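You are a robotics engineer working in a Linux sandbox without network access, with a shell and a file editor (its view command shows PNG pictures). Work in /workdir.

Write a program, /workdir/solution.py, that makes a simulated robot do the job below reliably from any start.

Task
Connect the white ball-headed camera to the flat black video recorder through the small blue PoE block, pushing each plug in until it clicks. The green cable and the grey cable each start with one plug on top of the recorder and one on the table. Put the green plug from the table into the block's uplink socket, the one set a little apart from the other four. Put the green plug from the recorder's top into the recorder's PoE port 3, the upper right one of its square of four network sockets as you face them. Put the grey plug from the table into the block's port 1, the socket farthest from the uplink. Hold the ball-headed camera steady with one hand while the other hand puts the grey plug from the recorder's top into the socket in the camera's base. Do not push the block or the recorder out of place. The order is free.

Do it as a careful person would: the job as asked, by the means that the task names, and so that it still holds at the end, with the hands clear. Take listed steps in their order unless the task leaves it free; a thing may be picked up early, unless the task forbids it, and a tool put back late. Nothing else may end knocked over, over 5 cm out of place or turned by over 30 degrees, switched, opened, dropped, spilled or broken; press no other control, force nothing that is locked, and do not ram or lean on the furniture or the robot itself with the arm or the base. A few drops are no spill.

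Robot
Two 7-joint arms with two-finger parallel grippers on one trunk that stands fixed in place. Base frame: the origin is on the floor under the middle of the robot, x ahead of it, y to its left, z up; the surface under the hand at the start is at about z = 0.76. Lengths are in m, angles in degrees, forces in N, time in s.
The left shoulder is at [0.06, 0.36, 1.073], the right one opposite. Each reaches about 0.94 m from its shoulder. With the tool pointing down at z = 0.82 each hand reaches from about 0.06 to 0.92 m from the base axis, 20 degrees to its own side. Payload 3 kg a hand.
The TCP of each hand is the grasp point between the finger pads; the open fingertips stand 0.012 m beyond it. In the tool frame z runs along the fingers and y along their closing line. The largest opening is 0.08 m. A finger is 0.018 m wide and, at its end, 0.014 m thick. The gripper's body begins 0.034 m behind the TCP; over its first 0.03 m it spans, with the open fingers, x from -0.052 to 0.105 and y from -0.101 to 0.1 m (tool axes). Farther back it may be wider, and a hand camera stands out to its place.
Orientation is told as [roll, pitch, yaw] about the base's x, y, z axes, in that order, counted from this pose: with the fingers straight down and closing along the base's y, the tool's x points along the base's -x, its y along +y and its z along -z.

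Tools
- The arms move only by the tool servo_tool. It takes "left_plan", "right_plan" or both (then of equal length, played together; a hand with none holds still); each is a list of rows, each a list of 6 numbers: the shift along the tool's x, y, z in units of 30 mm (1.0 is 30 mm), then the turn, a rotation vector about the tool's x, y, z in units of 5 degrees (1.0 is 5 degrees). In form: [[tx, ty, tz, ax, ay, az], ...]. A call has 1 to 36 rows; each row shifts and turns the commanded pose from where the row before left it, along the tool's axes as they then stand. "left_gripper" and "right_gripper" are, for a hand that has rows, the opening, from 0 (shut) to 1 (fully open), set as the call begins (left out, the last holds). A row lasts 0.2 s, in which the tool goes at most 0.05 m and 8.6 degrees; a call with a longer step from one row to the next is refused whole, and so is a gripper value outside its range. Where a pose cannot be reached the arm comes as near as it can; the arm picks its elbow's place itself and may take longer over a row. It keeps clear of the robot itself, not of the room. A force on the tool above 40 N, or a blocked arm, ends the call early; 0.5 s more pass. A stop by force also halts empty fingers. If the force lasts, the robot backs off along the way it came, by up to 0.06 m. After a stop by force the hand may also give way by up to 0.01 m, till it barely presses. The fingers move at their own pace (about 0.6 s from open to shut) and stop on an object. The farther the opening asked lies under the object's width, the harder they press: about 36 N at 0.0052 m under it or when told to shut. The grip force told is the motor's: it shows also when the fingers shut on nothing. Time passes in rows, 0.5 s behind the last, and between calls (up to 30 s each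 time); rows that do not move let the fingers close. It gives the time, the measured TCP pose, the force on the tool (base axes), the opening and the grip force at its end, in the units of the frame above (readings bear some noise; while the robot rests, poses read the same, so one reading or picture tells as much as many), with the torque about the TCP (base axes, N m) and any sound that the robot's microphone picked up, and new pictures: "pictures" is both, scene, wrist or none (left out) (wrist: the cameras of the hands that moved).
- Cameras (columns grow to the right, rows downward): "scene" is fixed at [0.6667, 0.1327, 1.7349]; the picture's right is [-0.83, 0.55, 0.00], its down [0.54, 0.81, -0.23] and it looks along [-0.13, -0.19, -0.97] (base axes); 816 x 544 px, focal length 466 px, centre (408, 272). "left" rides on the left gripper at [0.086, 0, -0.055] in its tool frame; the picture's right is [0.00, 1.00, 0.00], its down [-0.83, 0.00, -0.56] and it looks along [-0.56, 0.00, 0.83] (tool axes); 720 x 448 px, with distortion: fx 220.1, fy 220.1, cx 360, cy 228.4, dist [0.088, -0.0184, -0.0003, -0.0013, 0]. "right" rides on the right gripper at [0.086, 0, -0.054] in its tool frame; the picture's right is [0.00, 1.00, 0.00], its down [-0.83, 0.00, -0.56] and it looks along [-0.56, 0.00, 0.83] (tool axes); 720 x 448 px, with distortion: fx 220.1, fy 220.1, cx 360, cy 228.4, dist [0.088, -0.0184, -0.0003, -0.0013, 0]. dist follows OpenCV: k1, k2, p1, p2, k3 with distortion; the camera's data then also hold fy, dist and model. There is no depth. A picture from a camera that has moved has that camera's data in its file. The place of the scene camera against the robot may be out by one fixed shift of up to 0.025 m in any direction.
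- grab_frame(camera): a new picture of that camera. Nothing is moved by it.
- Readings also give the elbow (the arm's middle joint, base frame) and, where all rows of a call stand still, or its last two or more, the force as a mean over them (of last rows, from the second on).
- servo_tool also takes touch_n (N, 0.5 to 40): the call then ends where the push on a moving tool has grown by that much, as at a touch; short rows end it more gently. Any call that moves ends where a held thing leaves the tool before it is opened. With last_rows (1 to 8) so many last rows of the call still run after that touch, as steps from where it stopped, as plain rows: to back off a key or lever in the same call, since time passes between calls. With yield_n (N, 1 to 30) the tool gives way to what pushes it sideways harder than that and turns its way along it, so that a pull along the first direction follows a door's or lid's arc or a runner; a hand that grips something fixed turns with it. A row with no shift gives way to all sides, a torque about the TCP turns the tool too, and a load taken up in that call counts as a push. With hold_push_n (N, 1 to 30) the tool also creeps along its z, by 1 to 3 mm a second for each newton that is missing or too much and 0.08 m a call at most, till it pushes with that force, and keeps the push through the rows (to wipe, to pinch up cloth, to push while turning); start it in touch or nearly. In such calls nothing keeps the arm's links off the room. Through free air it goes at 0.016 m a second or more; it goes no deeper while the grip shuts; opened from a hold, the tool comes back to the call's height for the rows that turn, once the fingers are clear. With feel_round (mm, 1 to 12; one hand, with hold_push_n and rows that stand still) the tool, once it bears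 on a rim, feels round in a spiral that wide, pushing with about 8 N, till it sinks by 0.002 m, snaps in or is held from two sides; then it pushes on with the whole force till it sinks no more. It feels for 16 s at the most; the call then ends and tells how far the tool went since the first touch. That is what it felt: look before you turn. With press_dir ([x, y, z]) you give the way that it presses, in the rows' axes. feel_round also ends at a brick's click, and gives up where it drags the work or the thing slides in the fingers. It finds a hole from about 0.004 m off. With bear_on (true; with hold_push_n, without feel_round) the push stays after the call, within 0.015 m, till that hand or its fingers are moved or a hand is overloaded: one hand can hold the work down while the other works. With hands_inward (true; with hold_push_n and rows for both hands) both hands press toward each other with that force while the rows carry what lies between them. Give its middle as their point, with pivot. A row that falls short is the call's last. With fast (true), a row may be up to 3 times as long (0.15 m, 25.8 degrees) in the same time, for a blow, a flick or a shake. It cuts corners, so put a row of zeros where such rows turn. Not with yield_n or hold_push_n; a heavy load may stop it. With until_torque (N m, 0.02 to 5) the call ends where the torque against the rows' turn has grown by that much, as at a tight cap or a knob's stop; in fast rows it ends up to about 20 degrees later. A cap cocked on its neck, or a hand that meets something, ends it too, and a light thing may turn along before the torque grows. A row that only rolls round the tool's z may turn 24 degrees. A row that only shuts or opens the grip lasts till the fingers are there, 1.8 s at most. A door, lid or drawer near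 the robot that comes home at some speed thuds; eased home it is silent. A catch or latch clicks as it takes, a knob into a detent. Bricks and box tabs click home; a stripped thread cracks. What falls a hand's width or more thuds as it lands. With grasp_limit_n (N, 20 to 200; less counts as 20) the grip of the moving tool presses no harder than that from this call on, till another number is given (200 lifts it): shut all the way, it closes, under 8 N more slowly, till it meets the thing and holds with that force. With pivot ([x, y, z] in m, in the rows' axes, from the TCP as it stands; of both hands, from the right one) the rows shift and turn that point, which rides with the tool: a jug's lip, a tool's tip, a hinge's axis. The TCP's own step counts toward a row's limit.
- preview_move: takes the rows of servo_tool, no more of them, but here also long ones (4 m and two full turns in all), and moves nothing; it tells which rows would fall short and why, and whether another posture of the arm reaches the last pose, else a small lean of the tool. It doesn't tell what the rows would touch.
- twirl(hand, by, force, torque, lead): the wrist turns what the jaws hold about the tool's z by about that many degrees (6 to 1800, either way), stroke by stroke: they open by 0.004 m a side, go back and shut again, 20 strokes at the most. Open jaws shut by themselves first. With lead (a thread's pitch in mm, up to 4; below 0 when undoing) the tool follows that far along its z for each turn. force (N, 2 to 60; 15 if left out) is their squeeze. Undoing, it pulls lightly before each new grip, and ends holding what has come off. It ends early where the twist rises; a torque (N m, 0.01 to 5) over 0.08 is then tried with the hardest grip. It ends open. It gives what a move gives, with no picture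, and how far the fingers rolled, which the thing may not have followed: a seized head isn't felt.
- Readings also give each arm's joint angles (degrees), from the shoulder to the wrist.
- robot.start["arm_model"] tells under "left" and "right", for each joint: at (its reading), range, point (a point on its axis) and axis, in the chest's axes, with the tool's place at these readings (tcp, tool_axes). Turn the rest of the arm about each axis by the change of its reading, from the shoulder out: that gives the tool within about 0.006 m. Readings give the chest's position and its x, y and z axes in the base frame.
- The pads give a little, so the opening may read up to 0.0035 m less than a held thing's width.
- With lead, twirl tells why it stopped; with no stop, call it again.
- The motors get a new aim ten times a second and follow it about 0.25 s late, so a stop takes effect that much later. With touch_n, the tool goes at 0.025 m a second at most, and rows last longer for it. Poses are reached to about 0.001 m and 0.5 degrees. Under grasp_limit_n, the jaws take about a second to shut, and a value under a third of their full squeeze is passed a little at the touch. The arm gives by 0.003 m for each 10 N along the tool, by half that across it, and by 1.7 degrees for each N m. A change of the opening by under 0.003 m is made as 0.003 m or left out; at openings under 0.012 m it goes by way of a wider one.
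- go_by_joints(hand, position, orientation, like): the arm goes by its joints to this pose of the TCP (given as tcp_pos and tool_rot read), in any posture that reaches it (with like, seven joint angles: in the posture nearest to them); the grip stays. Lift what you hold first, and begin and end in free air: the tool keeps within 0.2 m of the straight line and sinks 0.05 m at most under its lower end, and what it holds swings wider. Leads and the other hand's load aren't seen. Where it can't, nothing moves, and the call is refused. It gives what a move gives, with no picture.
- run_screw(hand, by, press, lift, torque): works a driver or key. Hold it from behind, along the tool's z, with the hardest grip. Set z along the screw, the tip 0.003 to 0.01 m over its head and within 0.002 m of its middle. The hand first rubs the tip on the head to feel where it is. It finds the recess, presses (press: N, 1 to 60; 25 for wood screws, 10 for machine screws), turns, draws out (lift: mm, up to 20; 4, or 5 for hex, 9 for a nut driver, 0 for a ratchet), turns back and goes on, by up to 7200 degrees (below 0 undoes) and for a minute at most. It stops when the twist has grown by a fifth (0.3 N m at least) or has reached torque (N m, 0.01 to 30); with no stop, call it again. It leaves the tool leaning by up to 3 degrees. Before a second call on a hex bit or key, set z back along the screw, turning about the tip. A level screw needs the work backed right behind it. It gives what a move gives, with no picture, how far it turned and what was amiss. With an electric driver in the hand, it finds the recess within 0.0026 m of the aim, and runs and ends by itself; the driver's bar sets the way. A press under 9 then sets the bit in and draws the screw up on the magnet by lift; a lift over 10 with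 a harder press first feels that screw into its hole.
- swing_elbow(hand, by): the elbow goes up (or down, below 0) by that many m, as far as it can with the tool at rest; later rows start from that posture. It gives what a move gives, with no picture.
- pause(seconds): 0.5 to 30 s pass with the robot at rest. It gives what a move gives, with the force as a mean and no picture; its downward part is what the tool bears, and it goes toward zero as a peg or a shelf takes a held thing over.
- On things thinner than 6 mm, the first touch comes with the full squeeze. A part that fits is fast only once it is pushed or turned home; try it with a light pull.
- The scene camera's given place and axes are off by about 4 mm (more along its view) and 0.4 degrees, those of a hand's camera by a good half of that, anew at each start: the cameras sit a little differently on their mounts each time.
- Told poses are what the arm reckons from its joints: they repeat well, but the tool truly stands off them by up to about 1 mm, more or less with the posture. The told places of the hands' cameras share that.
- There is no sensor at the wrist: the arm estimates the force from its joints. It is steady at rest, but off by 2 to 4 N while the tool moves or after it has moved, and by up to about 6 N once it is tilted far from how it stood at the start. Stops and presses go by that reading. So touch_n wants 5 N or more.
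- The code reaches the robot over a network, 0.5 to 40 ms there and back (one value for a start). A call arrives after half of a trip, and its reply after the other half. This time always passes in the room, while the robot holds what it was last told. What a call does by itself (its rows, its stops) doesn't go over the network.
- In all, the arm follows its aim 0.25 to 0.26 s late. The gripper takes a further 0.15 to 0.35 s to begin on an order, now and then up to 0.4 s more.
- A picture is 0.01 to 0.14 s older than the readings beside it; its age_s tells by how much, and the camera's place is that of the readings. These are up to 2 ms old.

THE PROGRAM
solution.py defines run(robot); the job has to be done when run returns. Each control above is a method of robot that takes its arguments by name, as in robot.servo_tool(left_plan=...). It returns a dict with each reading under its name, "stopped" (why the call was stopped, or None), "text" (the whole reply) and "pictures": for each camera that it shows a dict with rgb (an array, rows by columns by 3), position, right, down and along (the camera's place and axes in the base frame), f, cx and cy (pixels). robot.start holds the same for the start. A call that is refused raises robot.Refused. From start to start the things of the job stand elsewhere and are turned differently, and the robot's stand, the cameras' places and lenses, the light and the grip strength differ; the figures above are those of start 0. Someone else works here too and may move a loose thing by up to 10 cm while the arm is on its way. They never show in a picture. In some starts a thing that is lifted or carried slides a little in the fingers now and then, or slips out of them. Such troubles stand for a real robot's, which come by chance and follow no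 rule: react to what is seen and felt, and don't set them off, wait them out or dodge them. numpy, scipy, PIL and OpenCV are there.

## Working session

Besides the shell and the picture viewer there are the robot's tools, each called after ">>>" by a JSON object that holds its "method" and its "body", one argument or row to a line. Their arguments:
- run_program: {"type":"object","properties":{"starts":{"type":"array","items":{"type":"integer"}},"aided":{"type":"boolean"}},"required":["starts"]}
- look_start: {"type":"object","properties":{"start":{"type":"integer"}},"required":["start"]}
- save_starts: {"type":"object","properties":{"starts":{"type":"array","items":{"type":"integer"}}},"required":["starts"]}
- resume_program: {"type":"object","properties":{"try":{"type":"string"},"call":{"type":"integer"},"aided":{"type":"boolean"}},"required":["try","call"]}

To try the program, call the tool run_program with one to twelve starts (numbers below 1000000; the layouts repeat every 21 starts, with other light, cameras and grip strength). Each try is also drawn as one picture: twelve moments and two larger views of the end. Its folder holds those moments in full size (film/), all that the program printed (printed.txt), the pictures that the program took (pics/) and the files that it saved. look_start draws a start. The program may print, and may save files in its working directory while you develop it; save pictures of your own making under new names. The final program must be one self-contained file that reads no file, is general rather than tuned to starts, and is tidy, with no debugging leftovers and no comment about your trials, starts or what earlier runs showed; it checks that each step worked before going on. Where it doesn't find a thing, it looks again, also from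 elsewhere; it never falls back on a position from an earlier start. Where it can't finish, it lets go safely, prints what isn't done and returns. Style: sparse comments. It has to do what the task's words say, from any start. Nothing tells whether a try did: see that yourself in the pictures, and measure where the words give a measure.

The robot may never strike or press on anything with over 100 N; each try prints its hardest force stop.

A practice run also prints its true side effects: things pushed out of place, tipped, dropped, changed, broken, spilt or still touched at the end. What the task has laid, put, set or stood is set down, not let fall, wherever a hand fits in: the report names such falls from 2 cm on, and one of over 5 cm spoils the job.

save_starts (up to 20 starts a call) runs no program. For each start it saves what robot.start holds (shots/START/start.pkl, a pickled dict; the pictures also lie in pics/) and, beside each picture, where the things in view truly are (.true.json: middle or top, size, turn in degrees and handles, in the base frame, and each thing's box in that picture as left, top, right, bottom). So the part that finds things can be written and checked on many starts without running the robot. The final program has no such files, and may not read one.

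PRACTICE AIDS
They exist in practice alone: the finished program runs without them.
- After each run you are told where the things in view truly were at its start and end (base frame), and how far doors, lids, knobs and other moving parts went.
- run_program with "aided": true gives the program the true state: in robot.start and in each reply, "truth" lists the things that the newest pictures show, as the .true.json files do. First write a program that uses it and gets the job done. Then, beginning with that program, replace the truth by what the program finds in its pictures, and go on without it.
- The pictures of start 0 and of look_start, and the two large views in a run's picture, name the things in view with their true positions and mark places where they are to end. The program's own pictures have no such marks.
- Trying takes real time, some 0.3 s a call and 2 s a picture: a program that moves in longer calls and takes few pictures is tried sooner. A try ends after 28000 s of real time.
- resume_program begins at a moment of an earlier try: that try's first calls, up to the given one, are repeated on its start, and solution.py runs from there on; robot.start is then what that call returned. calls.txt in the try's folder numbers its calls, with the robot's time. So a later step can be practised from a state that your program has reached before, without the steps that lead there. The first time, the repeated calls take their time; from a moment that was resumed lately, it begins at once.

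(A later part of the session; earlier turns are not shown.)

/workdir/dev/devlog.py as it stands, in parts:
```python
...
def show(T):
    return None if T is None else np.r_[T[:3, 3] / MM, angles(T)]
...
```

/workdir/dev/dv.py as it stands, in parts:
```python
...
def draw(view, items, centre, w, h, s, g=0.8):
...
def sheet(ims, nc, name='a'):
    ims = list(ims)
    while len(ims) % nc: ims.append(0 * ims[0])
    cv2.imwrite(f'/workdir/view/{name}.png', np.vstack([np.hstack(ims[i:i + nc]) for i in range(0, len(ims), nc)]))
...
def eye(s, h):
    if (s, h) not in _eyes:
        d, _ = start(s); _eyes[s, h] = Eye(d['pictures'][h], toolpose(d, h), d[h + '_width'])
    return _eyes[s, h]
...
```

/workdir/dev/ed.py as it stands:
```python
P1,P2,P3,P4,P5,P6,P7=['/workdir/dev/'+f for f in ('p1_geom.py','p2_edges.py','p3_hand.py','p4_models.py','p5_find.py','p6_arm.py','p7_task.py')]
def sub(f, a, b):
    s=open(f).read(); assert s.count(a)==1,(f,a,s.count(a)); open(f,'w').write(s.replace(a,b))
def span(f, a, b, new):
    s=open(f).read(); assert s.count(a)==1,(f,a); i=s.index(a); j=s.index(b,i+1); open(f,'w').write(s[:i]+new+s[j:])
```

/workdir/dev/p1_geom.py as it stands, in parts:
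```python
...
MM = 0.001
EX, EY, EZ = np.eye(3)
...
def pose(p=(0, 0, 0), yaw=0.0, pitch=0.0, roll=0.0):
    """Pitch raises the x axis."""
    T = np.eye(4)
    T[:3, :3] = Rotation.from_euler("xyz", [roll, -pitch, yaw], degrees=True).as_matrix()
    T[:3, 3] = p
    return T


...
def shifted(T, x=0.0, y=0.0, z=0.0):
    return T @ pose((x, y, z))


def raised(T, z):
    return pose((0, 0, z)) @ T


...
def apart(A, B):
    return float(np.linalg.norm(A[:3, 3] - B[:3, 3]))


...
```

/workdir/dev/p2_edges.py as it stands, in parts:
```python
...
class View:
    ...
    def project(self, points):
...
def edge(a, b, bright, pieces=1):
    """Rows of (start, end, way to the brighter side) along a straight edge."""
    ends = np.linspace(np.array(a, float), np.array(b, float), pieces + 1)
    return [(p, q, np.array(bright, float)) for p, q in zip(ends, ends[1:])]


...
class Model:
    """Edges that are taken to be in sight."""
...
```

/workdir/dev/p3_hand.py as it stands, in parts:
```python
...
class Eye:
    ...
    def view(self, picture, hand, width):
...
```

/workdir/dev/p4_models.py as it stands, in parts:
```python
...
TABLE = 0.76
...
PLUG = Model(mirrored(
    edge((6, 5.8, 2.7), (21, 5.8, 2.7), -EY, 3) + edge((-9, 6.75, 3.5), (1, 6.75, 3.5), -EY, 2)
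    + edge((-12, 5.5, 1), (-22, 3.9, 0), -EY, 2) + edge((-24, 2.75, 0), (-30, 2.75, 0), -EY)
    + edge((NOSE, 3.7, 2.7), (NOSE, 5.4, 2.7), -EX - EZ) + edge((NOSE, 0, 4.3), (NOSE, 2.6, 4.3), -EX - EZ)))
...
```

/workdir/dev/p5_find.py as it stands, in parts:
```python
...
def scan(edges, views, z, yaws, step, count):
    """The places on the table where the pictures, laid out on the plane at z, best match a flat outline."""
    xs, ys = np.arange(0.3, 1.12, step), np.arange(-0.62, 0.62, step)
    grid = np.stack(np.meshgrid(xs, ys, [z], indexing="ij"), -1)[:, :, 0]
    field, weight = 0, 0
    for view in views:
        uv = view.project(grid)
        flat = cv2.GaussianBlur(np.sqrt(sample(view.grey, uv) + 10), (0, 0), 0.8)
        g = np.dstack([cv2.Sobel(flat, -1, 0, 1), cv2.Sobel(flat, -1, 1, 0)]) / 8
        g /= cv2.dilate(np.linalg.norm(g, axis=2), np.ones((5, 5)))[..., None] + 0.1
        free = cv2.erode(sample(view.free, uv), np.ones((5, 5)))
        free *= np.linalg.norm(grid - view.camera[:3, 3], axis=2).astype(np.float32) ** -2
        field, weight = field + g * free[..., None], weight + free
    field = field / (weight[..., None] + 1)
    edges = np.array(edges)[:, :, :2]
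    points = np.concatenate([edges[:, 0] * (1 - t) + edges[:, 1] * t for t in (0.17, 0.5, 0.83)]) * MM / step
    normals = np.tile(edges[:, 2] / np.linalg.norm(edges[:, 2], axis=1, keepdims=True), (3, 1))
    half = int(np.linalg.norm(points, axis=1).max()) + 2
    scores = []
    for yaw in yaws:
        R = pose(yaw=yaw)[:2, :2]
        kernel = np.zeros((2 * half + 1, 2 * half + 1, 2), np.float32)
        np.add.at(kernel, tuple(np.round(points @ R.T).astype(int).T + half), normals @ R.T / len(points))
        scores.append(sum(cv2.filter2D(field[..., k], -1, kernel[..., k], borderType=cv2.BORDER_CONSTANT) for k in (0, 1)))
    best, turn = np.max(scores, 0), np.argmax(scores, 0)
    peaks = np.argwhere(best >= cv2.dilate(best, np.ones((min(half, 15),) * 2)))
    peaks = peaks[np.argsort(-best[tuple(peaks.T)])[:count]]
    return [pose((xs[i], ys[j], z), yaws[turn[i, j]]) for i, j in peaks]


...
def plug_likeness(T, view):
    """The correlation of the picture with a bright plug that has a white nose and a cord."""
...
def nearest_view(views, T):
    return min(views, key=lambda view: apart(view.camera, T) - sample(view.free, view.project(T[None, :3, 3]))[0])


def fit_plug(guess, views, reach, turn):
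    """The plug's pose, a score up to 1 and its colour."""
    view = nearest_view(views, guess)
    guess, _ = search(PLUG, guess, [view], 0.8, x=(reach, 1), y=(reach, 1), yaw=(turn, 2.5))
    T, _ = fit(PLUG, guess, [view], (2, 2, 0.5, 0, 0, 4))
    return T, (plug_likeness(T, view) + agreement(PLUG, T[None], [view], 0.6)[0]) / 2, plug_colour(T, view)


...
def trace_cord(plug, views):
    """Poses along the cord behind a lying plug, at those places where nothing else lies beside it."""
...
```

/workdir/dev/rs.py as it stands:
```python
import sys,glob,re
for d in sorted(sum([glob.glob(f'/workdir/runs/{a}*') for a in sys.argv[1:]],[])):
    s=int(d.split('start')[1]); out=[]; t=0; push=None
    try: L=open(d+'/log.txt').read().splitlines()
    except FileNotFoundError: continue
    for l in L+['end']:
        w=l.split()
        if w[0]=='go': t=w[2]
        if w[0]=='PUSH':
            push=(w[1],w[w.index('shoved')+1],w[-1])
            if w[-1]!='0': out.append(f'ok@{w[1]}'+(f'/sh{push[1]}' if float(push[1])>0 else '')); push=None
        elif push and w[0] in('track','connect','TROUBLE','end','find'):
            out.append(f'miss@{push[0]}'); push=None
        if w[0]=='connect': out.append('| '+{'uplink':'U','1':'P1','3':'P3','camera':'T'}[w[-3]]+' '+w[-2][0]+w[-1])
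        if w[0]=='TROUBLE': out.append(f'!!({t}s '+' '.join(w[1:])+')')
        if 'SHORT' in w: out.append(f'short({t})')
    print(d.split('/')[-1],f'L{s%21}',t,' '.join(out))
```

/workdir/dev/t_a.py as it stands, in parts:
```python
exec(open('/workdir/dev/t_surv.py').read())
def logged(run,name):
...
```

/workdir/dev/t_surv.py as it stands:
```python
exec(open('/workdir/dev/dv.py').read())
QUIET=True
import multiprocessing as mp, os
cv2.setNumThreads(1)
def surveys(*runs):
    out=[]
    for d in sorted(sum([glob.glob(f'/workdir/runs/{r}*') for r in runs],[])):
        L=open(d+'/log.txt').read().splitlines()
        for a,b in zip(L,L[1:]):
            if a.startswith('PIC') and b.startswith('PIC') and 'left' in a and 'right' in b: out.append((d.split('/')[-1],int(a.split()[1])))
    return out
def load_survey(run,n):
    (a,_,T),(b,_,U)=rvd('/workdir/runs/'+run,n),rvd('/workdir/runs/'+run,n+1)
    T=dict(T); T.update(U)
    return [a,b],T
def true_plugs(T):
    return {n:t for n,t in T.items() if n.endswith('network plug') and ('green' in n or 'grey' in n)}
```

>>> {"method": "run_program", "body": {
  "starts": [42,12,15,1,14],
  "aided": true
}}

```text
start 42: the program ran to its end; ended at 566 s after 248 calls; force stops 0; side effects: grey plug a was not pressed home; picture: runs/023_start42/film.png
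truly, at the start (base frame, m): second green network plug middle [0.72, 0.13, 0.765], turned -90.0 degrees; poe block uplink port middle [0.843, 0.159, 0.774], turned -90.0 degrees; first green network plug middle [0.691, -0.356, 0.813], turned -55.0 degrees; second grey network plug middle [0.691, 0.24, 0.765], turned -90.0 degrees; first poe block port middle [0.843, 0.249, 0.774], turned -90.0 degrees; turret camera middle [0.616, -0.022, 0.776], turned -85.0 degrees; first grey network plug middle [0.67, -0.23, 0.812], turned -90.0 degrees; turret camera network port middle [0.572, -0.026, 0.771], turned -85.0 degrees; recorder poe adapter lead middle [0.541, 0.317, 0.765]; camera adapter lead middle [0.584, 0.321, 0.771]; recorder poe power plug middle [0.5, 0.36, 0.765], turned 180.0 degrees; grey network cable middle [0.56, -0.194, 0.772]; camera power plug middle [0.67, 0.34, 0.765], turned 180.0 degrees; first grey network plug latch middle [0.684, -0.23, 0.816], turned to -0.0 degrees (shut 0.0, open 8.0); turret camera head middle [0.623, -0.021, 0.817], turned to -0.0 degrees (shut 0.0, open 60.0); recorder poe adapter middle [0.58, 0.474, 0.809], turned -90.0 degrees
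truly, at the end (base frame, m): second green network plug middle [0.828, 0.156, 0.773], turned -87.0 degrees; poe block uplink port middle [0.845, 0.157, 0.774], turned -87.0 degrees; first green network plug middle [0.61, -0.304, 0.79], turned -55.0 degrees; third poe port middle [0.625, -0.294, 0.791], turned -55.0 degrees; second grey network plug middle [0.822, 0.246, 0.773], turned -87.0 degrees; first poe block port middle [0.84, 0.247, 0.774], turned -87.0 degrees; turret camera middle [0.616, -0.022, 0.776], turned -85.0 degrees; first grey network plug middle [0.517, -0.047, 0.771], turned -60.0 degrees; turret camera network port middle [0.572, -0.026, 0.771], turned -85.0 degrees; first left outlet switch middle [0.536, 0.49, 0.801], turned to 12.0 degrees (shut -12.0, open 12.0); recorder poe adapter middle [0.58, 0.474, 0.809], turned -90.0 degrees; recorder poe power plug middle [0.5, 0.36, 0.765], turned 180.0 degrees; recorder poe adapter lead middle [0.541, 0.317, 0.765]; camera adapter lead middle [0.584, 0.321, 0.771]; second left outlet switch middle [0.676, 0.49, 0.801], turned to 12.0 degrees (shut -12.0, open 12.0); camera power plug middle [0.67, 0.34, 0.765], turned 180.0 degrees
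truly, parts that move: first grey network plug latch turns from 0 (shut) to 8 (open) degrees: -0 at the start, -0 to -0 on the way, -0 at the end; turret camera head turns from 0 (shut) to 60 (open) degrees: -0 at the start, -0 to -0 on the way, -0 at the end; first green network plug latch turns from 0 (shut) to 8 (open) degrees: -0 at the start, -0 to -0 on the way, -0 at the end; second grey network plug latch turns from 0 (shut) to 8 (open) degrees: -0 at the start, -0 to -0 on the way, -0 at the end; second green network plug latch turns from 0 (shut) to 8 (open) degrees: -0 at the start, -0 to -0 on the way, -0 at the end; first blue network plug latch turns from 0 (shut) to 8 (open) degrees: -0 at the start, -0 to -0 on the way, -0 at the end; second blue network plug latch turns from 0 (shut) to 8 (open) degrees: -0 at the start, -0 to -0 on the way, -0 at the end; first left outlet switch turns from -12 (shut) to 12 (open) degrees: 12 at the start, 12 to 12 on the way, 12 at the end
Trouble with the grey plug from the recorder in the camera: the plug slipped out of the fingers.
Trouble with the grey plug from the recorder in the camera: the plug or its socket was not found.
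Trouble with the grey plug from the recorder in the camera: the plug or its socket was not found.
Trouble with the grey plug from the recorder in the camera: there is no room for the hand at the plug or its cord.
Trouble with the grey plug from the recorder in the camera: there is no room for the hand at the plug or its cord.
Trouble with the grey plug from the recorder in the camera: the plug was hemmed in and had to be drawn out by its cord.
Trouble with the grey plug from the recorder in the camera: the plug or its socket was not found.
Trouble with the grey plug from the recorder in the camera: the plug or its socket was not found.
NOT done: the grey plug from the recorder in the camera

start 12: the program ran to its end; ended at 640 s after 267 calls; force stops 0; side effects: grey plug a was dropped, not set down; grey plug a was not pressed home; picture: runs/023_start12/film.png
truly, at the start (base frame, m): second green network plug middle [0.82, 0.18, 0.765], turned -90.0 degrees; poe block uplink port middle [0.943, 0.209, 0.774], turned -90.0 degrees; first green network plug middle [0.792, -0.306, 0.813], turned -55.0 degrees; third poe port middle [0.725, -0.244, 0.791], turned -55.0 degrees; second grey network plug middle [0.79, 0.29, 0.765], turned -90.0 degrees; first poe block port middle [0.943, 0.299, 0.774], turned -90.0 degrees; turret camera middle [0.71, 0.02, 0.776], turned -90.0 degrees; first grey network plug middle [0.77, -0.18, 0.812], turned -90.0 degrees; turret camera network port middle [0.666, 0.02, 0.771], turned -90.0 degrees; recorder poe adapter lead middle [0.641, 0.367, 0.765]; recorder poe power plug middle [0.6, 0.41, 0.765], turned 180.0 degrees; camera adapter lead middle [0.69, 0.373, 0.771]; turret camera head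 middle [0.717, 0.02, 0.817], turned to -0.0 degrees (shut 0.0, open 60.0); second grey network plug latch middle [0.804, 0.29, 0.77], turned to -0.0 degrees (shut 0.0, open 8.0); recorder poe adapter middle [0.68, 0.524, 0.809], turned -90.0 degrees; first left outlet switch middle [0.636, 0.54, 0.801], turned to 12.0 degrees (shut -12.0, open 12.0)
truly, at the end (base frame, m): second green network plug middle [0.928, 0.209, 0.773], turned -90.0 degrees; poe block uplink port middle [0.946, 0.208, 0.774], turned -90.0 degrees; first green network plug middle [0.71, -0.254, 0.79], turned -55.0 degrees; third poe port middle [0.725, -0.244, 0.791], turned -55.0 degrees; second grey network plug middle [0.929, 0.299, 0.773], turned -90.0 degrees; first poe block port middle [0.946, 0.298, 0.774], turned -90.0 degrees; turret camera middle [0.71, 0.02, 0.776], turned -90.0 degrees; first grey network plug middle [0.74, -0.072, 0.771], turned -57.0 degrees; turret camera network port middle [0.666, 0.02, 0.771], turned -90.0 degrees; recorder poe power plug middle [0.6, 0.41, 0.765], turned 180.0 degrees; first left outlet switch middle [0.636, 0.54, 0.801], turned to 12.0 degrees (shut -12.0, open 12.0); recorder poe adapter lead middle [0.641, 0.367, 0.765]; recorder poe adapter middle [0.68, 0.524, 0.809], turned -90.0 degrees; camera adapter lead middle [0.69, 0.373, 0.771]; camera power plug middle [0.77, 0.39, 0.765], turned 180.0 degrees; second left outlet switch middle [0.776, 0.54, 0.801], turned to 12.0 degrees (shut -12.0, open 12.0)
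truly, parts that move: turret camera head turns from 0 (shut) to 60 (open) degrees: -0 at the start, -0 to -0 on the way, -0 at the end; second grey network plug latch turns from 0 (shut) to 8 (open) degrees: -0 at the start, -0 to -0 on the way, -0 at the end; first left outlet switch turns from -12 (shut) to 12 (open) degrees: 12 at the start, 12 to 12 on the way, 12 at the end; second green network plug latch turns from 0 (shut) to 8 (open) degrees: -0 at the start, -0 to 2.2 on the way, -0 at the end; first grey network plug latch turns from 0 (shut) to 8 (open) degrees: -0 at the start, -0 to -0 on the way, -0 at the end; first green network plug latch turns from 0 (shut) to 8 (open) degrees: -0 at the start, -0 to -0 on the way, -0 at the end; first blue network plug latch turns from 0 (shut) to 8 (open) degrees: -0 at the start, -0 to -0 on the way, -0 at the end; second blue network plug latch turns from 0 (shut) to 8 (open) degrees: -0 at the start, -0 to -0 on the way, -0 at the end
Trouble with the grey plug from the recorder in the camera: the plug slipped out of the fingers.
Trouble with the grey plug from the recorder in the camera: there is no room for the hand at the plug or its cord.
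Trouble with the grey plug from the recorder in the camera: there is no room for the hand at the plug or its cord.
Trouble with the grey plug from the recorder in the camera: there is no room for the hand at the plug or its cord.
Trouble with the grey plug from the recorder in the camera: there is no room for the hand at the plug or its cord.
Trouble with the grey plug from the recorder in the camera: there is no room for the hand at the plug or its cord.
Trouble with the grey plug from the recorder in the camera: there is no room for the hand at the plug or its cord.
Trouble with the grey plug from the recorder in the camera: there is no room for the hand at the plug or its cord.
NOT done: the grey plug from the recorder in the camera

start 15: the program ran to its end; ended at 342 s after 164 calls; force stops 0; side effects: none; picture: runs/023_start15/film.png
truly, at the start (base frame, m): second green network plug middle [0.77, 0.28, 0.765], turned -90.0 degrees; poe block uplink port middle [0.893, 0.309, 0.774], turned -90.0 degrees; first green network plug middle [0.742, -0.206, 0.813], turned -55.0 degrees; third poe port middle [0.675, -0.144, 0.791], turned -55.0 degrees; second grey network plug middle [0.74, 0.39, 0.765], turned -90.0 degrees; first poe block port middle [0.893, 0.399, 0.774], turned -90.0 degrees; turret camera middle [0.66, 0.12, 0.776], turned -90.0 degrees; first grey network plug middle [0.72, -0.08, 0.812], turned -90.0 degrees; turret camera network port middle [0.616, 0.12, 0.771], turned -90.0 degrees; turret camera head middle [0.667, 0.12, 0.817], turned to -0.0 degrees (shut 0.0, open 60.0); recorder poe adapter lead middle [0.591, 0.467, 0.765]; grey network cable middle [0.67, 0.1, 0.768]; recorder poe power plug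 middle [0.55, 0.51, 0.765], turned 180.0 degrees; first green network plug latch middle [0.752, -0.198, 0.818], turned to -0.0 degrees (shut 0.0, open 8.0); camera adapter lead middle [0.64, 0.473, 0.771]; green network cable middle [0.809, -0.028, 0.79]
truly, at the end (base frame, m): second green network plug middle [0.877, 0.31, 0.773], turned -91.0 degrees; poe block uplink port middle [0.894, 0.309, 0.774], turned -91.0 degrees; first green network plug middle [0.661, -0.154, 0.79], turned -55.0 degrees; third poe port middle [0.675, -0.144, 0.791], turned -55.0 degrees; second grey network plug middle [0.878, 0.4, 0.773], turned -91.0 degrees; turret camera middle [0.662, 0.119, 0.776], turned -90.0 degrees; first grey network plug middle [0.6, 0.12, 0.77], turned -90.0 degrees; turret camera network port middle [0.617, 0.119, 0.771], turned -90.0 degrees; recorder poe power plug middle [0.55, 0.51, 0.765], turned 180.0 degrees; recorder poe adapter lead middle [0.591, 0.467, 0.765]; camera adapter lead middle [0.64, 0.473, 0.771]; first left outlet switch middle [0.586, 0.64, 0.801], turned to 12.0 degrees (shut -12.0, open 12.0); recorder poe adapter middle [0.63, 0.624, 0.809], turned -90.0 degrees; camera lead splitter middle [0.405, -0.66, 0.765], turned -90.0 degrees; camera power lead middle [0.398, -0.681, 0.766]; camera network lead middle [0.37, -0.68, 0.771]
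truly, parts that move: turret camera head turns from 0 (shut) to 60 (open) degrees: -0 at the start, -0.6 to -0 on the way, -0.6 at the end; first green network plug latch turns from 0 (shut) to 8 (open) degrees: -0 at the start, -0 to -0 on the way, -0 at the end; second grey network plug latch turns from 0 (shut) to 8 (open) degrees: -0 at the start, -0 to -0 on the way, -0 at the end; second blue network plug latch turns from 0 (shut) to 8 (open) degrees: -0 at the start, -0 to -0 on the way, -0 at the end; first grey network plug latch turns from 0 (shut) to 8 (open) degrees: -0 at the start, -0 to -0 on the way, -0 at the end; second green network plug latch turns from 0 (shut) to 8 (open) degrees: -0 at the start, -0 to -0 on the way, -0 at the end; first blue network plug latch turns from 0 (shut) to 8 (open) degrees: -0 at the start, -0 to -0 on the way, -0 at the end; first left outlet switch turns from -12 (shut) to 12 (open) degrees: 12 at the start, 12 to 12 on the way, 12 at the end
Trouble with the grey plug from the recorder in the camera: the plug slipped out of the fingers.
Trouble with the grey plug from the recorder in the camera: the plug was hemmed in and had to be drawn out by its cord.

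start 1: the program ran to its end; ended at 401 s after 221 calls; force stops 0; side effects: none; picture: runs/023_start1/film.png
truly, at the start (base frame, m): second green network plug middle [0.72, 0.13, 0.765], turned -90.0 degrees; poe block uplink port middle [0.843, 0.159, 0.774], turned -90.0 degrees; first green network plug middle [0.691, -0.356, 0.813], turned -55.0 degrees; third poe port middle [0.625, -0.294, 0.791], turned -55.0 degrees; second grey network plug middle [0.69, 0.24, 0.765], turned -90.0 degrees; first poe block port middle [0.843, 0.249, 0.774], turned -90.0 degrees; turret camera middle [0.604, -0.022, 0.776], turned 85.0 degrees; first grey network plug middle [0.67, -0.23, 0.812], turned -91.0 degrees; recorder poe adapter lead middle [0.541, 0.317, 0.765]; camera adapter lead middle [0.588, 0.32, 0.771]; grey network cable middle [0.593, -0.192, 0.78]; first grey network plug latch middle [0.683, -0.23, 0.817], turned to -0.0 degrees (shut 0.0, open 8.0); recorder poe power plug middle [0.5, 0.36, 0.765], turned 180.0 degrees; first green network plug latch middle [0.702, -0.348, 0.819], turned to -0.0 degrees (shut 0.0, open 8.0); turret camera head middle [0.597, -0.021, 0.817], turned to -0.0 degrees (shut 0.0, open 60.0); second grey network plug latch middle [0.704, 0.24, 0.77], turned to -0.0 degrees (shut 0.0, open 8.0)
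truly, at the end (base frame, m): second green network plug middle [0.828, 0.158, 0.773], turned -89.0 degrees; poe block uplink port middle [0.845, 0.159, 0.774], turned -89.0 degrees; first green network plug middle [0.61, -0.304, 0.79], turned -55.0 degrees; third poe port middle [0.625, -0.294, 0.791], turned -55.0 degrees; second grey network plug middle [0.826, 0.248, 0.773], turned -89.0 degrees; first poe block port middle [0.844, 0.249, 0.774], turned -89.0 degrees; turret camera middle [0.604, -0.023, 0.776], turned 82.0 degrees; first grey network plug middle [0.665, -0.032, 0.77], turned 82.0 degrees; first left outlet switch middle [0.536, 0.49, 0.801], turned to 12.0 degrees (shut -12.0, open 12.0); recorder poe adapter middle [0.58, 0.474, 0.809], turned -90.0 degrees; recorder poe power plug middle [0.5, 0.36, 0.765], turned 180.0 degrees; recorder poe adapter lead middle [0.541, 0.317, 0.765]; camera adapter lead middle [0.588, 0.32, 0.771]; second left outlet switch middle [0.676, 0.49, 0.801], turned to 12.0 degrees (shut -12.0, open 12.0); camera power plug middle [0.67, 0.34, 0.765], turned 180.0 degrees; camera adapter middle [0.72, 0.478, 0.805], turned -90.0 degrees
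truly, parts that move: first grey network plug latch turns from 0 (shut) to 8 (open) degrees: -0 at the start, -0 to 6.4 on the way, -0 at the end; first green network plug latch turns from 0 (shut) to 8 (open) degrees: -0 at the start, -0 to -0 on the way, -0 at the end; turret camera head turns from 0 (shut) to 60 (open) degrees: -0 at the start, -0 to 3.6 on the way, 3.5 at the end; second grey network plug latch turns from 0 (shut) to 8 (open) degrees: -0 at the start, -0 to -0 on the way, -0 at the end; second green network plug latch turns from 0 (shut) to 8 (open) degrees: -0 at the start, -0 to -0 on the way, -0 at the end; first blue network plug latch turns from 0 (shut) to 8 (open) degrees: -0 at the start, -0 to -0 on the way, -0 at the end; second blue network plug latch turns from 0 (shut) to 8 (open) degrees: -0 at the start, -0 to -0 on the way, -0 at the end; second left outlet switch turns from -12 (shut) to 12 (open) degrees: 12 at the start, 12 to 12 on the way, 12 at the end
Trouble with the grey plug from the table in the block's port 1: the plug slipped out of the fingers.
Trouble with the grey plug from the recorder in the camera: the fingers did not close on the plug's boot.
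Trouble with the grey plug from the recorder in the camera: the plug slipped out of the fingers.

start 14: the program ran to its end; ended at 375 s after 177 calls; force stops 0; side effects: none; picture: runs/023_start14/film.png
truly, at the start (base frame, m): second green network plug middle [0.72, 0.18, 0.765], turned -90.0 degrees; poe block uplink port middle [0.843, 0.209, 0.774], turned -90.0 degrees; first green network plug middle [0.692, -0.306, 0.813], turned -55.0 degrees; second grey network plug middle [0.69, 0.29, 0.765], turned -90.0 degrees; first poe block port middle [0.843, 0.299, 0.774], turned -90.0 degrees; turret camera middle [0.61, 0.02, 0.776], turned -90.0 degrees; first grey network plug middle [0.67, -0.18, 0.812], turned -90.0 degrees; turret camera network port middle [0.566, 0.02, 0.771], turned -90.0 degrees; recorder poe adapter lead middle [0.541, 0.367, 0.765]; first grey network plug latch middle [0.683, -0.18, 0.816], turned to -0.0 degrees (shut 0.0, open 8.0); camera adapter lead middle [0.59, 0.373, 0.771]; first green network plug latch middle [0.702, -0.298, 0.818], turned to -0.0 degrees (shut 0.0, open 8.0); turret camera head middle [0.617, 0.02, 0.817], turned to -0.0 degrees (shut 0.0, open 60.0); recorder poe power plug middle [0.5, 0.41, 0.765], turned 180.0 degrees; second grey network plug latch middle [0.704, 0.29, 0.77], turned to -0.0 degrees (shut 0.0, open 8.0); camera power plug middle [0.67, 0.39, 0.765], turned 180.0 degrees
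truly, at the end (base frame, m): second green network plug middle [0.827, 0.208, 0.773], turned -89.0 degrees; poe block uplink port middle [0.845, 0.208, 0.774], turned -89.0 degrees; first green network plug middle [0.61, -0.254, 0.79], turned -55.0 degrees; third poe port middle [0.625, -0.244, 0.791], turned -55.0 degrees; second grey network plug middle [0.826, 0.298, 0.773], turned -89.0 degrees; turret camera middle [0.61, 0.019, 0.776], turned -90.0 degrees; first grey network plug middle [0.548, 0.02, 0.77], turned -90.0 degrees; turret camera network port middle [0.566, 0.019, 0.771], turned -90.0 degrees; recorder poe power plug middle [0.5, 0.41, 0.765], turned 180.0 degrees; recorder poe adapter middle [0.58, 0.524, 0.809], turned -90.0 degrees; recorder poe adapter lead middle [0.541, 0.367, 0.765]; camera adapter lead middle [0.59, 0.373, 0.771]; camera power plug middle [0.67, 0.39, 0.765], turned 180.0 degrees; second left outlet switch middle [0.676, 0.54, 0.801], turned to 12.0 degrees (shut -12.0, open 12.0); camera adapter middle [0.72, 0.528, 0.805], turned -90.0 degrees; alarm input terminal block middle [0.743, -0.443, 0.791], turned -55.0 degrees
truly, parts that move: first grey network plug latch turns from 0 (shut) to 8 (open) degrees: -0 at the start, -0 to -0 on the way, -0 at the end; first green network plug latch turns from 0 (shut) to 8 (open) degrees: -0 at the start, -0 to -0 on the way, -0 at the end; turret camera head turns from 0 (shut) to 60 (open) degrees: -0 at the start, -0 to 0.2 on the way, 0.2 at the end; second grey network plug latch turns from 0 (shut) to 8 (open) degrees: -0 at the start, -0 to -0 on the way, -0 at the end; second green network plug latch turns from 0 (shut) to 8 (open) degrees: -0 at the start, -0 to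 -0 on the way, -0 at the end; first blue network plug latch turns from 0 (shut) to 8 (open) degrees: -0 at the start, -0 to -0 on the way, -0 at the end; second blue network plug latch turns from 0 (shut) to 8 (open) degrees: -0 at the start, -0 to -0 on the way, -0 at the end; second left outlet switch turns from -12 (shut) to 12 (open) degrees: 12 at the start, 12 to 12 on the way, 12 at the end
Trouble with the grey plug from the recorder in the camera: the plug slipped out of the fingers.
Trouble with the grey plug from the recorder in the camera: the right hand was stopped on its way.
Trouble with the grey plug from the recorder in the camera: the plug sits badly in the fingers.
```

```bash
cd /workdir
python3 dev/rs.py 023_start1 023_start14| grep -v "start12\|start15" | cut -c1-520; cat > dev/t_d.py <<'EOF'
exec(open('/workdir/dev/t_surv.py').read())
ims=[]
S=surveys('023_start42'); S12=surveys('023_start12')
for a in [S[4],S[-1],S12[4]]:
    views,TT=load_survey(*a)
    for n,t in true_plugs(TT).items():
        if n.startswith('first grey'):
            c=np.array(t['centre'])
            T,s,col=fit_plug(pose((*c[:2],.765),t['yaw']+90),views,12,10); v=nearest_view(views,T)
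            C=trace_cord(T,views)
            M=Model([e for U in C+[T] for e in edge(U[:3,3]/MM,shifted(U,0.003)[:3,3]/MM,EZ)])
            ims.append(draw(v,[(M,np.eye(4),(0,0,255))],v.project(shifted(T,-.06)[:3,3]),230,230,2)); print(a,c,t['yaw']+90,t['tilt'],show(T),len(C),round(s,2),col,plug_likeness(T,v))
sheet(ims,3)
EOF
python3 dev/t_d.py; grep "^plug\|^pick\|^draw\|^TROUB" runs/023_start42/log.txt | tail -22 | cut -c1-110 | uniq | grep -v "plug green"
```

```text
023_start1 L1 400.9 | U l14 ok@14/sh1.3 | P1 l14 short(78.4) !!(78.4s the plug slipped out of the fingers) | P3 r14 ok@14 | T r20 short(159.5) !!(159.5s the fingers did not close on the plug's boot) | P1 l14 miss@8 miss@4 ok@14/sh1.7 | T r20 short(276.4) !!(276.4s the plug slipped out of the fingers) | T r20 miss@14 miss@8 ok@15
023_start14 L14 375.4 | U l14 ok@14/sh1.1 | P1 l14 ok@14 | P3 r14 ok@14 | T r20 !!(184.6s the plug slipped out of the fingers) | T r20 short(238.3) !!(238.3s the right hand was stopped on its way) | T r20 !!(273.1s the plug sits badly in the fingers) | T r20 ok@14
023_start14 L14 375.4 | U l14 ok@14/sh1.1 | P1 l14 ok@14 | P3 r14 ok@14 | T r20 !!(184.6s the plug slipped out of the fingers) | T r20 short(238.3) !!(238.3s the right hand was stopped on its way) | T r20 !!(273.1s the plug sits badly in the fingers) | T r20 ok@14
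('023_start42', 40) [ 0.6  -0.08  0.77] 23.0 76 [597.16 -79.68 764.97  18.21  -0.    -0.  ] 7 0.83 grey 0.8207616773113431
('023_start42', 85) [ 0.52 -0.05  0.77] 30.0 89 [512.61 -63.39 765.    20.    -0.     0.  ] 0 0.0 None 0.0
('023_start12', 33) [ 0.74 -0.07  0.77] 33.0 80 [742.51 -68.8  764.86  31.91  -0.     0.  ] 28 0.83 grey 0.8470832970143469
TROUBLE there is no room for the hand at the plug or its cord
plug grey [822.8 250.74 764.99 -0.07 -0. -0. ] 0.85
plug grey [597.41 -81.13 764.98 16.66 -0. -0. ] 0.85
pick [598.02 -81.94 765.2 23.4 -0. -0. ] 0.81 grey
TROUBLE there is no room for the hand at the plug or its cord
plug grey [497.28 480.05 765.04 -84.19 -0. 0. ] 0.71
plug grey [597.61 -80.98 765.07 16.85 -0. -0. ] 0.85
pick [598.02 -82.08 765.34 23.38 -0. -0. ] 0.8 grey
draw [ 531.05 -148.49 764.84 86.38 -0. -0. ] 20 [-77.27 20.71 0. 0. -0. 0. ]
TROUBLE the plug was hemmed in and had to be drawn out by its cord
plug grey [497.83 480.43 765.02 -84.89 0. -0. ] 0.71
plug grey [818.2 246.82 764.95 2.43 -0. -0. ] 0.83
plug grey [819.12 242.12 764.98 5.25 -0. 0. ] 0.81
TROUBLE the plug or its socket was not found
plug grey [497.78 479.9 765. -84.82 0. 0. ] 0.71
plug grey [819.56 247.37 764.98 2.77 -0. -0. ] 0.83
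plug grey [818.31 242.77 764.94 6.59 -0. 0. ] 0.8
TROUBLE the plug or its socket was not found
```

View /workdir/view/a.png

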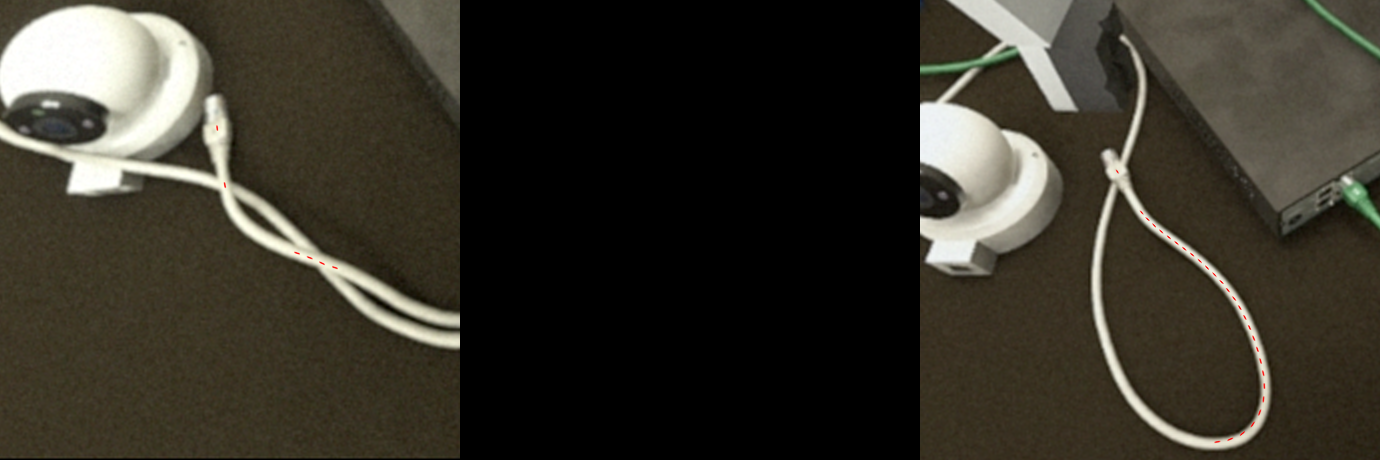

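```bash
cd /workdir; awk '/slipped/{n++} n>=1' runs/023_start42/log.txt | grep "^find camera\|^plug grey\|^TROUB\|^PIC.*right" | head -24 | cut -c1-100 | grep -v "plug grey \[8\|plug grey \[49"; grep "^pick" runs/023_start12/log.txt | tail -2; echo; awk '/connect.*camera/{n++} n==1' runs/023_start1/log.txt | grep "^go right\|^pick\|^room" | head -7| cut -c1-260;  echo; awk '/connect.*camera/{n++} n==2' runs/023_start14/log.txt | grep "^go right\|^pick\|^room" | head -7| cut -c1-260
```

```text
TROUBLE the plug slipped out of the fingers
PIC 41 right 
find camera [625.11 -20.08 761.41 4.95 0. -0. ] 0.84
PIC 43 right 
find camera [625.33 -20.29 761.2 4.98 -0. -0. ] 0.7
PIC 45 right 
find camera [624.76 -20.09 761.39 4.55 -0. -0. ] 0.81
PIC 47 right 
find camera None 0.6
TROUBLE the plug or its socket was not found
PIC 49 right 
find camera [625.51 -20.4 761.42 5.09 -0. 0. ] 0.83
PIC 51 right 
find camera [625.81 -20.84 760.65 4.58 -0. -0. ] 0.73
PIC 53 right 
find camera [625.08 -19.84 761.82 4.88 -0. -0. ] 0.81
PIC 55 right 
find camera None 0.6
TROUBLE the plug or its socket was not found
pick [741.01 -71.29 765.55 33.17 0. 0. ] 0.86 grey
pick [740.85 -71.04 765.44 33.18 -0. -0. ] 0.87 grey

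go right 153.0 [ 717.86 -230.35 871.92 -1.16 -0. 0. ] err [-0.26 -0.05 -0.12] 0.3 F [-1. -2.7 -1.7] 0.0481 0.0    
pick [ 668.45 -229.87 811.3 -0.84 -0. 0. ] 0.8 grey
room 0 20 0.2
go right 156.1 [ 660.39 -229.75 839.15 -0.84 20. 0. ] err [0.21 0.25 0.05] 0.2 F [-1.2 0.1 -0.8] 0.0281 0.1    
go right 158.0 [ 660.39 -229.75 822.15 -0.84 20. 0. ] err [0.21 0.45 4.05] 0.3 F [-1.6 -0.7 5.2] 0.0278 0.1    
go right 159.5 [ 660.38 -229.74 822.12 -0.85 20.01 0.01] err [0.52 0.74 8.38] 0.4 F [-2.7 -0.5 0.9] 0.0 25.4 stopped in row 2 (right hand): the held thing left the tool; the commanded pose is now the measured one  SHORT ['stopped in row 2 (right hand): the hel
go right 162.4 [ 660.9 -229. 830.5 -1.2 20.3 0.1] err [ 0.4 -0.1 -0.5] 0.0 F [-2.1 -0.6 0.3] 0.024 0.1    

go right 224.3 [680.1 -42.35 877.45 30.93 -0. -0. ] err [-0.2 -0.25 0.05] 0.3 F [-0.3 -0.9 -0.7] 0.048 0.1    
pick [638.31 -69.74 765.21 33.09 -0. -0. ] 0.89 grey
go right 228.8 [ 579.44 -110.48 790.21 48.09 -0. -0. ] err [ 0.16 -0.12 -0.11] 0.2 F [ 0.2 1.1 -0.1] 0.036 0.0    
go right 230.5 [ 579.44 -110.48 773.21 48.09 -0. -0. ] err [-0.24 -0.62 2.69] 0.5 F [-2.7 -3.2 6.3] 0.036 0.2    
go right 232.2 [ 579.42 -110.45 773.25 48.11 0.02 0.02] err [ 1.38 -0.25 2.85] 0.2 F [ 0.6 -1.5 6.3] 0.0042 32.6    
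go right 238.3 [ 479.44 -110.48 775.21 48.09 -0. -0. ] err [ 0.26 -0.22 2.19] 0.3 F [-0.4 -0.4 1.5] 0.0042 32.6 stopped in row 19 (right hand): the force on the tool changed by as much as was asked; the commanded pose now lies on the row's line, as far along a
go right 241.2 [ 479.7 -110.7 777.4 48.4 -0.1 0. ] err [0.1 0. 0.1] 0.0 F [-0.4 -0.4 0.1] 0.0241 0.0    
```

```bash
cd /workdir; cat > dev/t_d.py <<'EOF'
exec(open('/workdir/dev/t_surv.py').read())
ims=[]
S=surveys('023_start42'); S12=surveys('023_start12')
views,TT=load_survey(*S12[4]); print(len(trace_cord(pose((.741,-.0713,.7655),33.17),views)), [round(apart(v.camera,pose((.741,-.0713,.7655))),3) for v in views])
for a in [S[4],S[5],S[-4],S[-3],S[-2]]:
    views,TT=load_survey(*a)
    for n,t in true_plugs(TT).items():
        if n.startswith('first grey'):
            c=np.array(t['centre'])
            G=scan(PLUG.edges / MM, views, TABLE+0.008, np.arange(0, 360, 10), 0.0016, 200)
            r=[(i,show(g)[[0,1,3]],round(fit_plug(raised(g,-.003),views,4,10)[1],2)) for i,g in enumerate(G) if np.linalg.norm(g[:2,3]-c[:2])<0.016]
            T,s,col=fit_plug(pose((*c[:2],.765),t['yaw']+90),views,8,10); v=nearest_view(views,T)
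            print(a,c,t['yaw']+90,show(T)[[0,1,3]],round(s,2),col,r)
            ims.append(draw(v,[(PLUG,T,(0,0,255))],v.project(shifted(T,-.03)[:3,3]),140,140,2))
sheet(ims,5)
EOF
python3 dev/t_d.py | sed 's/np.float..//g; s/array//g' | cut -c1-260
```

```text
28 [0.461, 0.388]
('023_start42', 40) [ 0.6  -0.08  0.77] 23.0 [597.16 -79.68  18.21] 0.83 grey [(68, ([596. , -80.8,  20. ]), (0.84))]
('023_start42', 42) [ 0.6  -0.08  0.77] 23.0 [597.81 -81.14  16.56] 0.85 grey [(26, ([597.6, -80.8,  20. ]), (0.85))]
('023_start42', 79) [ 0.52 -0.05  0.77] 30.0 [515.6  -42.27  29.11] 0.77 grey []
('023_start42', 81) [ 0.52 -0.05  0.77] 30.0 [515.19 -44.53  21.85] 0.14 None []
('023_start42', 83) [ 0.52 -0.05  0.77] 30.0 [512.61 -41.27  32.58] 0.74 grey []
```

View /workdir/view/a.png

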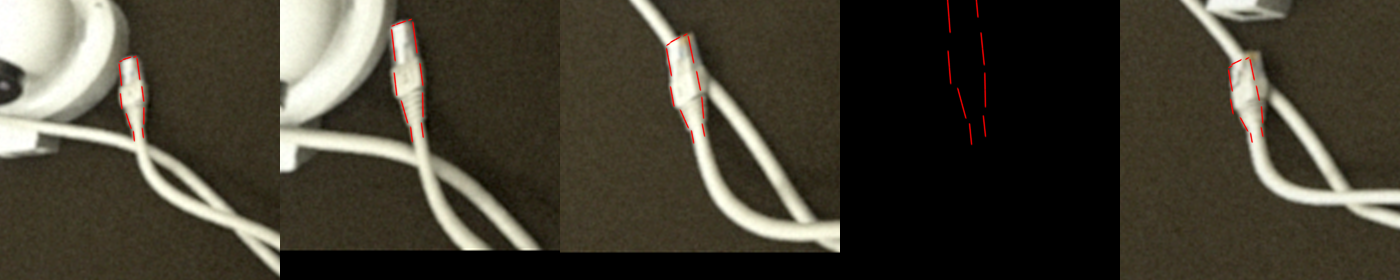

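```bash
cd /workdir/dev; python3 - <<'EOF'
exec(open('/workdir/dev/ed.py').read())
sub(P5,"free *= np.linalg.norm(grid - view.camera[:3, 3], axis=2).astype(np.float32) ** -2","free *= (np.linalg.norm(grid - view.camera[:3, 3], axis=2).astype(np.float32) / 0.75) ** -12")
EOF
cd ..; python3 dev/t_d.py | sed 's/np.float..//g; s/array//g' | cut -c1-260; awk '/slipped/{n++} n>=1' runs/023_start12/log.txt | grep "^PIC\|^pick\|^TROUB" | head -12 | cut -c1-60
```

```text
28 [0.461, 0.388]
('023_start42', 40) [ 0.6  -0.08  0.77] 23.0 [597.16 -79.68  18.21] 0.83 grey [(3, ([597.6, -80.8,  20. ]), (0.84))]
('023_start42', 42) [ 0.6  -0.08  0.77] 23.0 [597.81 -81.14  16.56] 0.85 grey [(2, ([597.6, -80.8,  20. ]), (0.85))]
('023_start42', 79) [ 0.52 -0.05  0.77] 30.0 [515.6  -42.27  29.11] 0.77 grey [(12, ([516. , -42.4,  30. ]), (0.77))]
('023_start42', 81) [ 0.52 -0.05  0.77] 30.0 [515.19 -44.53  21.85] 0.14 None []
('023_start42', 83) [ 0.52 -0.05  0.77] 30.0 [512.61 -41.27  32.58] 0.74 grey [(53, ([516. , -40.8,  30. ]), (0.73))]
TROUBLE the plug slipped out of the fingers
PIC 33 left 
PIC 34 right 
PIC 35 left 
PIC 36 right 
PIC 37 left 
PIC 38 right 
PIC 39 left 
PIC 40 right 
PIC 41 right 
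pick [741.02 -71. 765.42 33.1 -0. -0. ] 0.87 grey
TROUBLE there is no room for the hand at the plug or its cor
```

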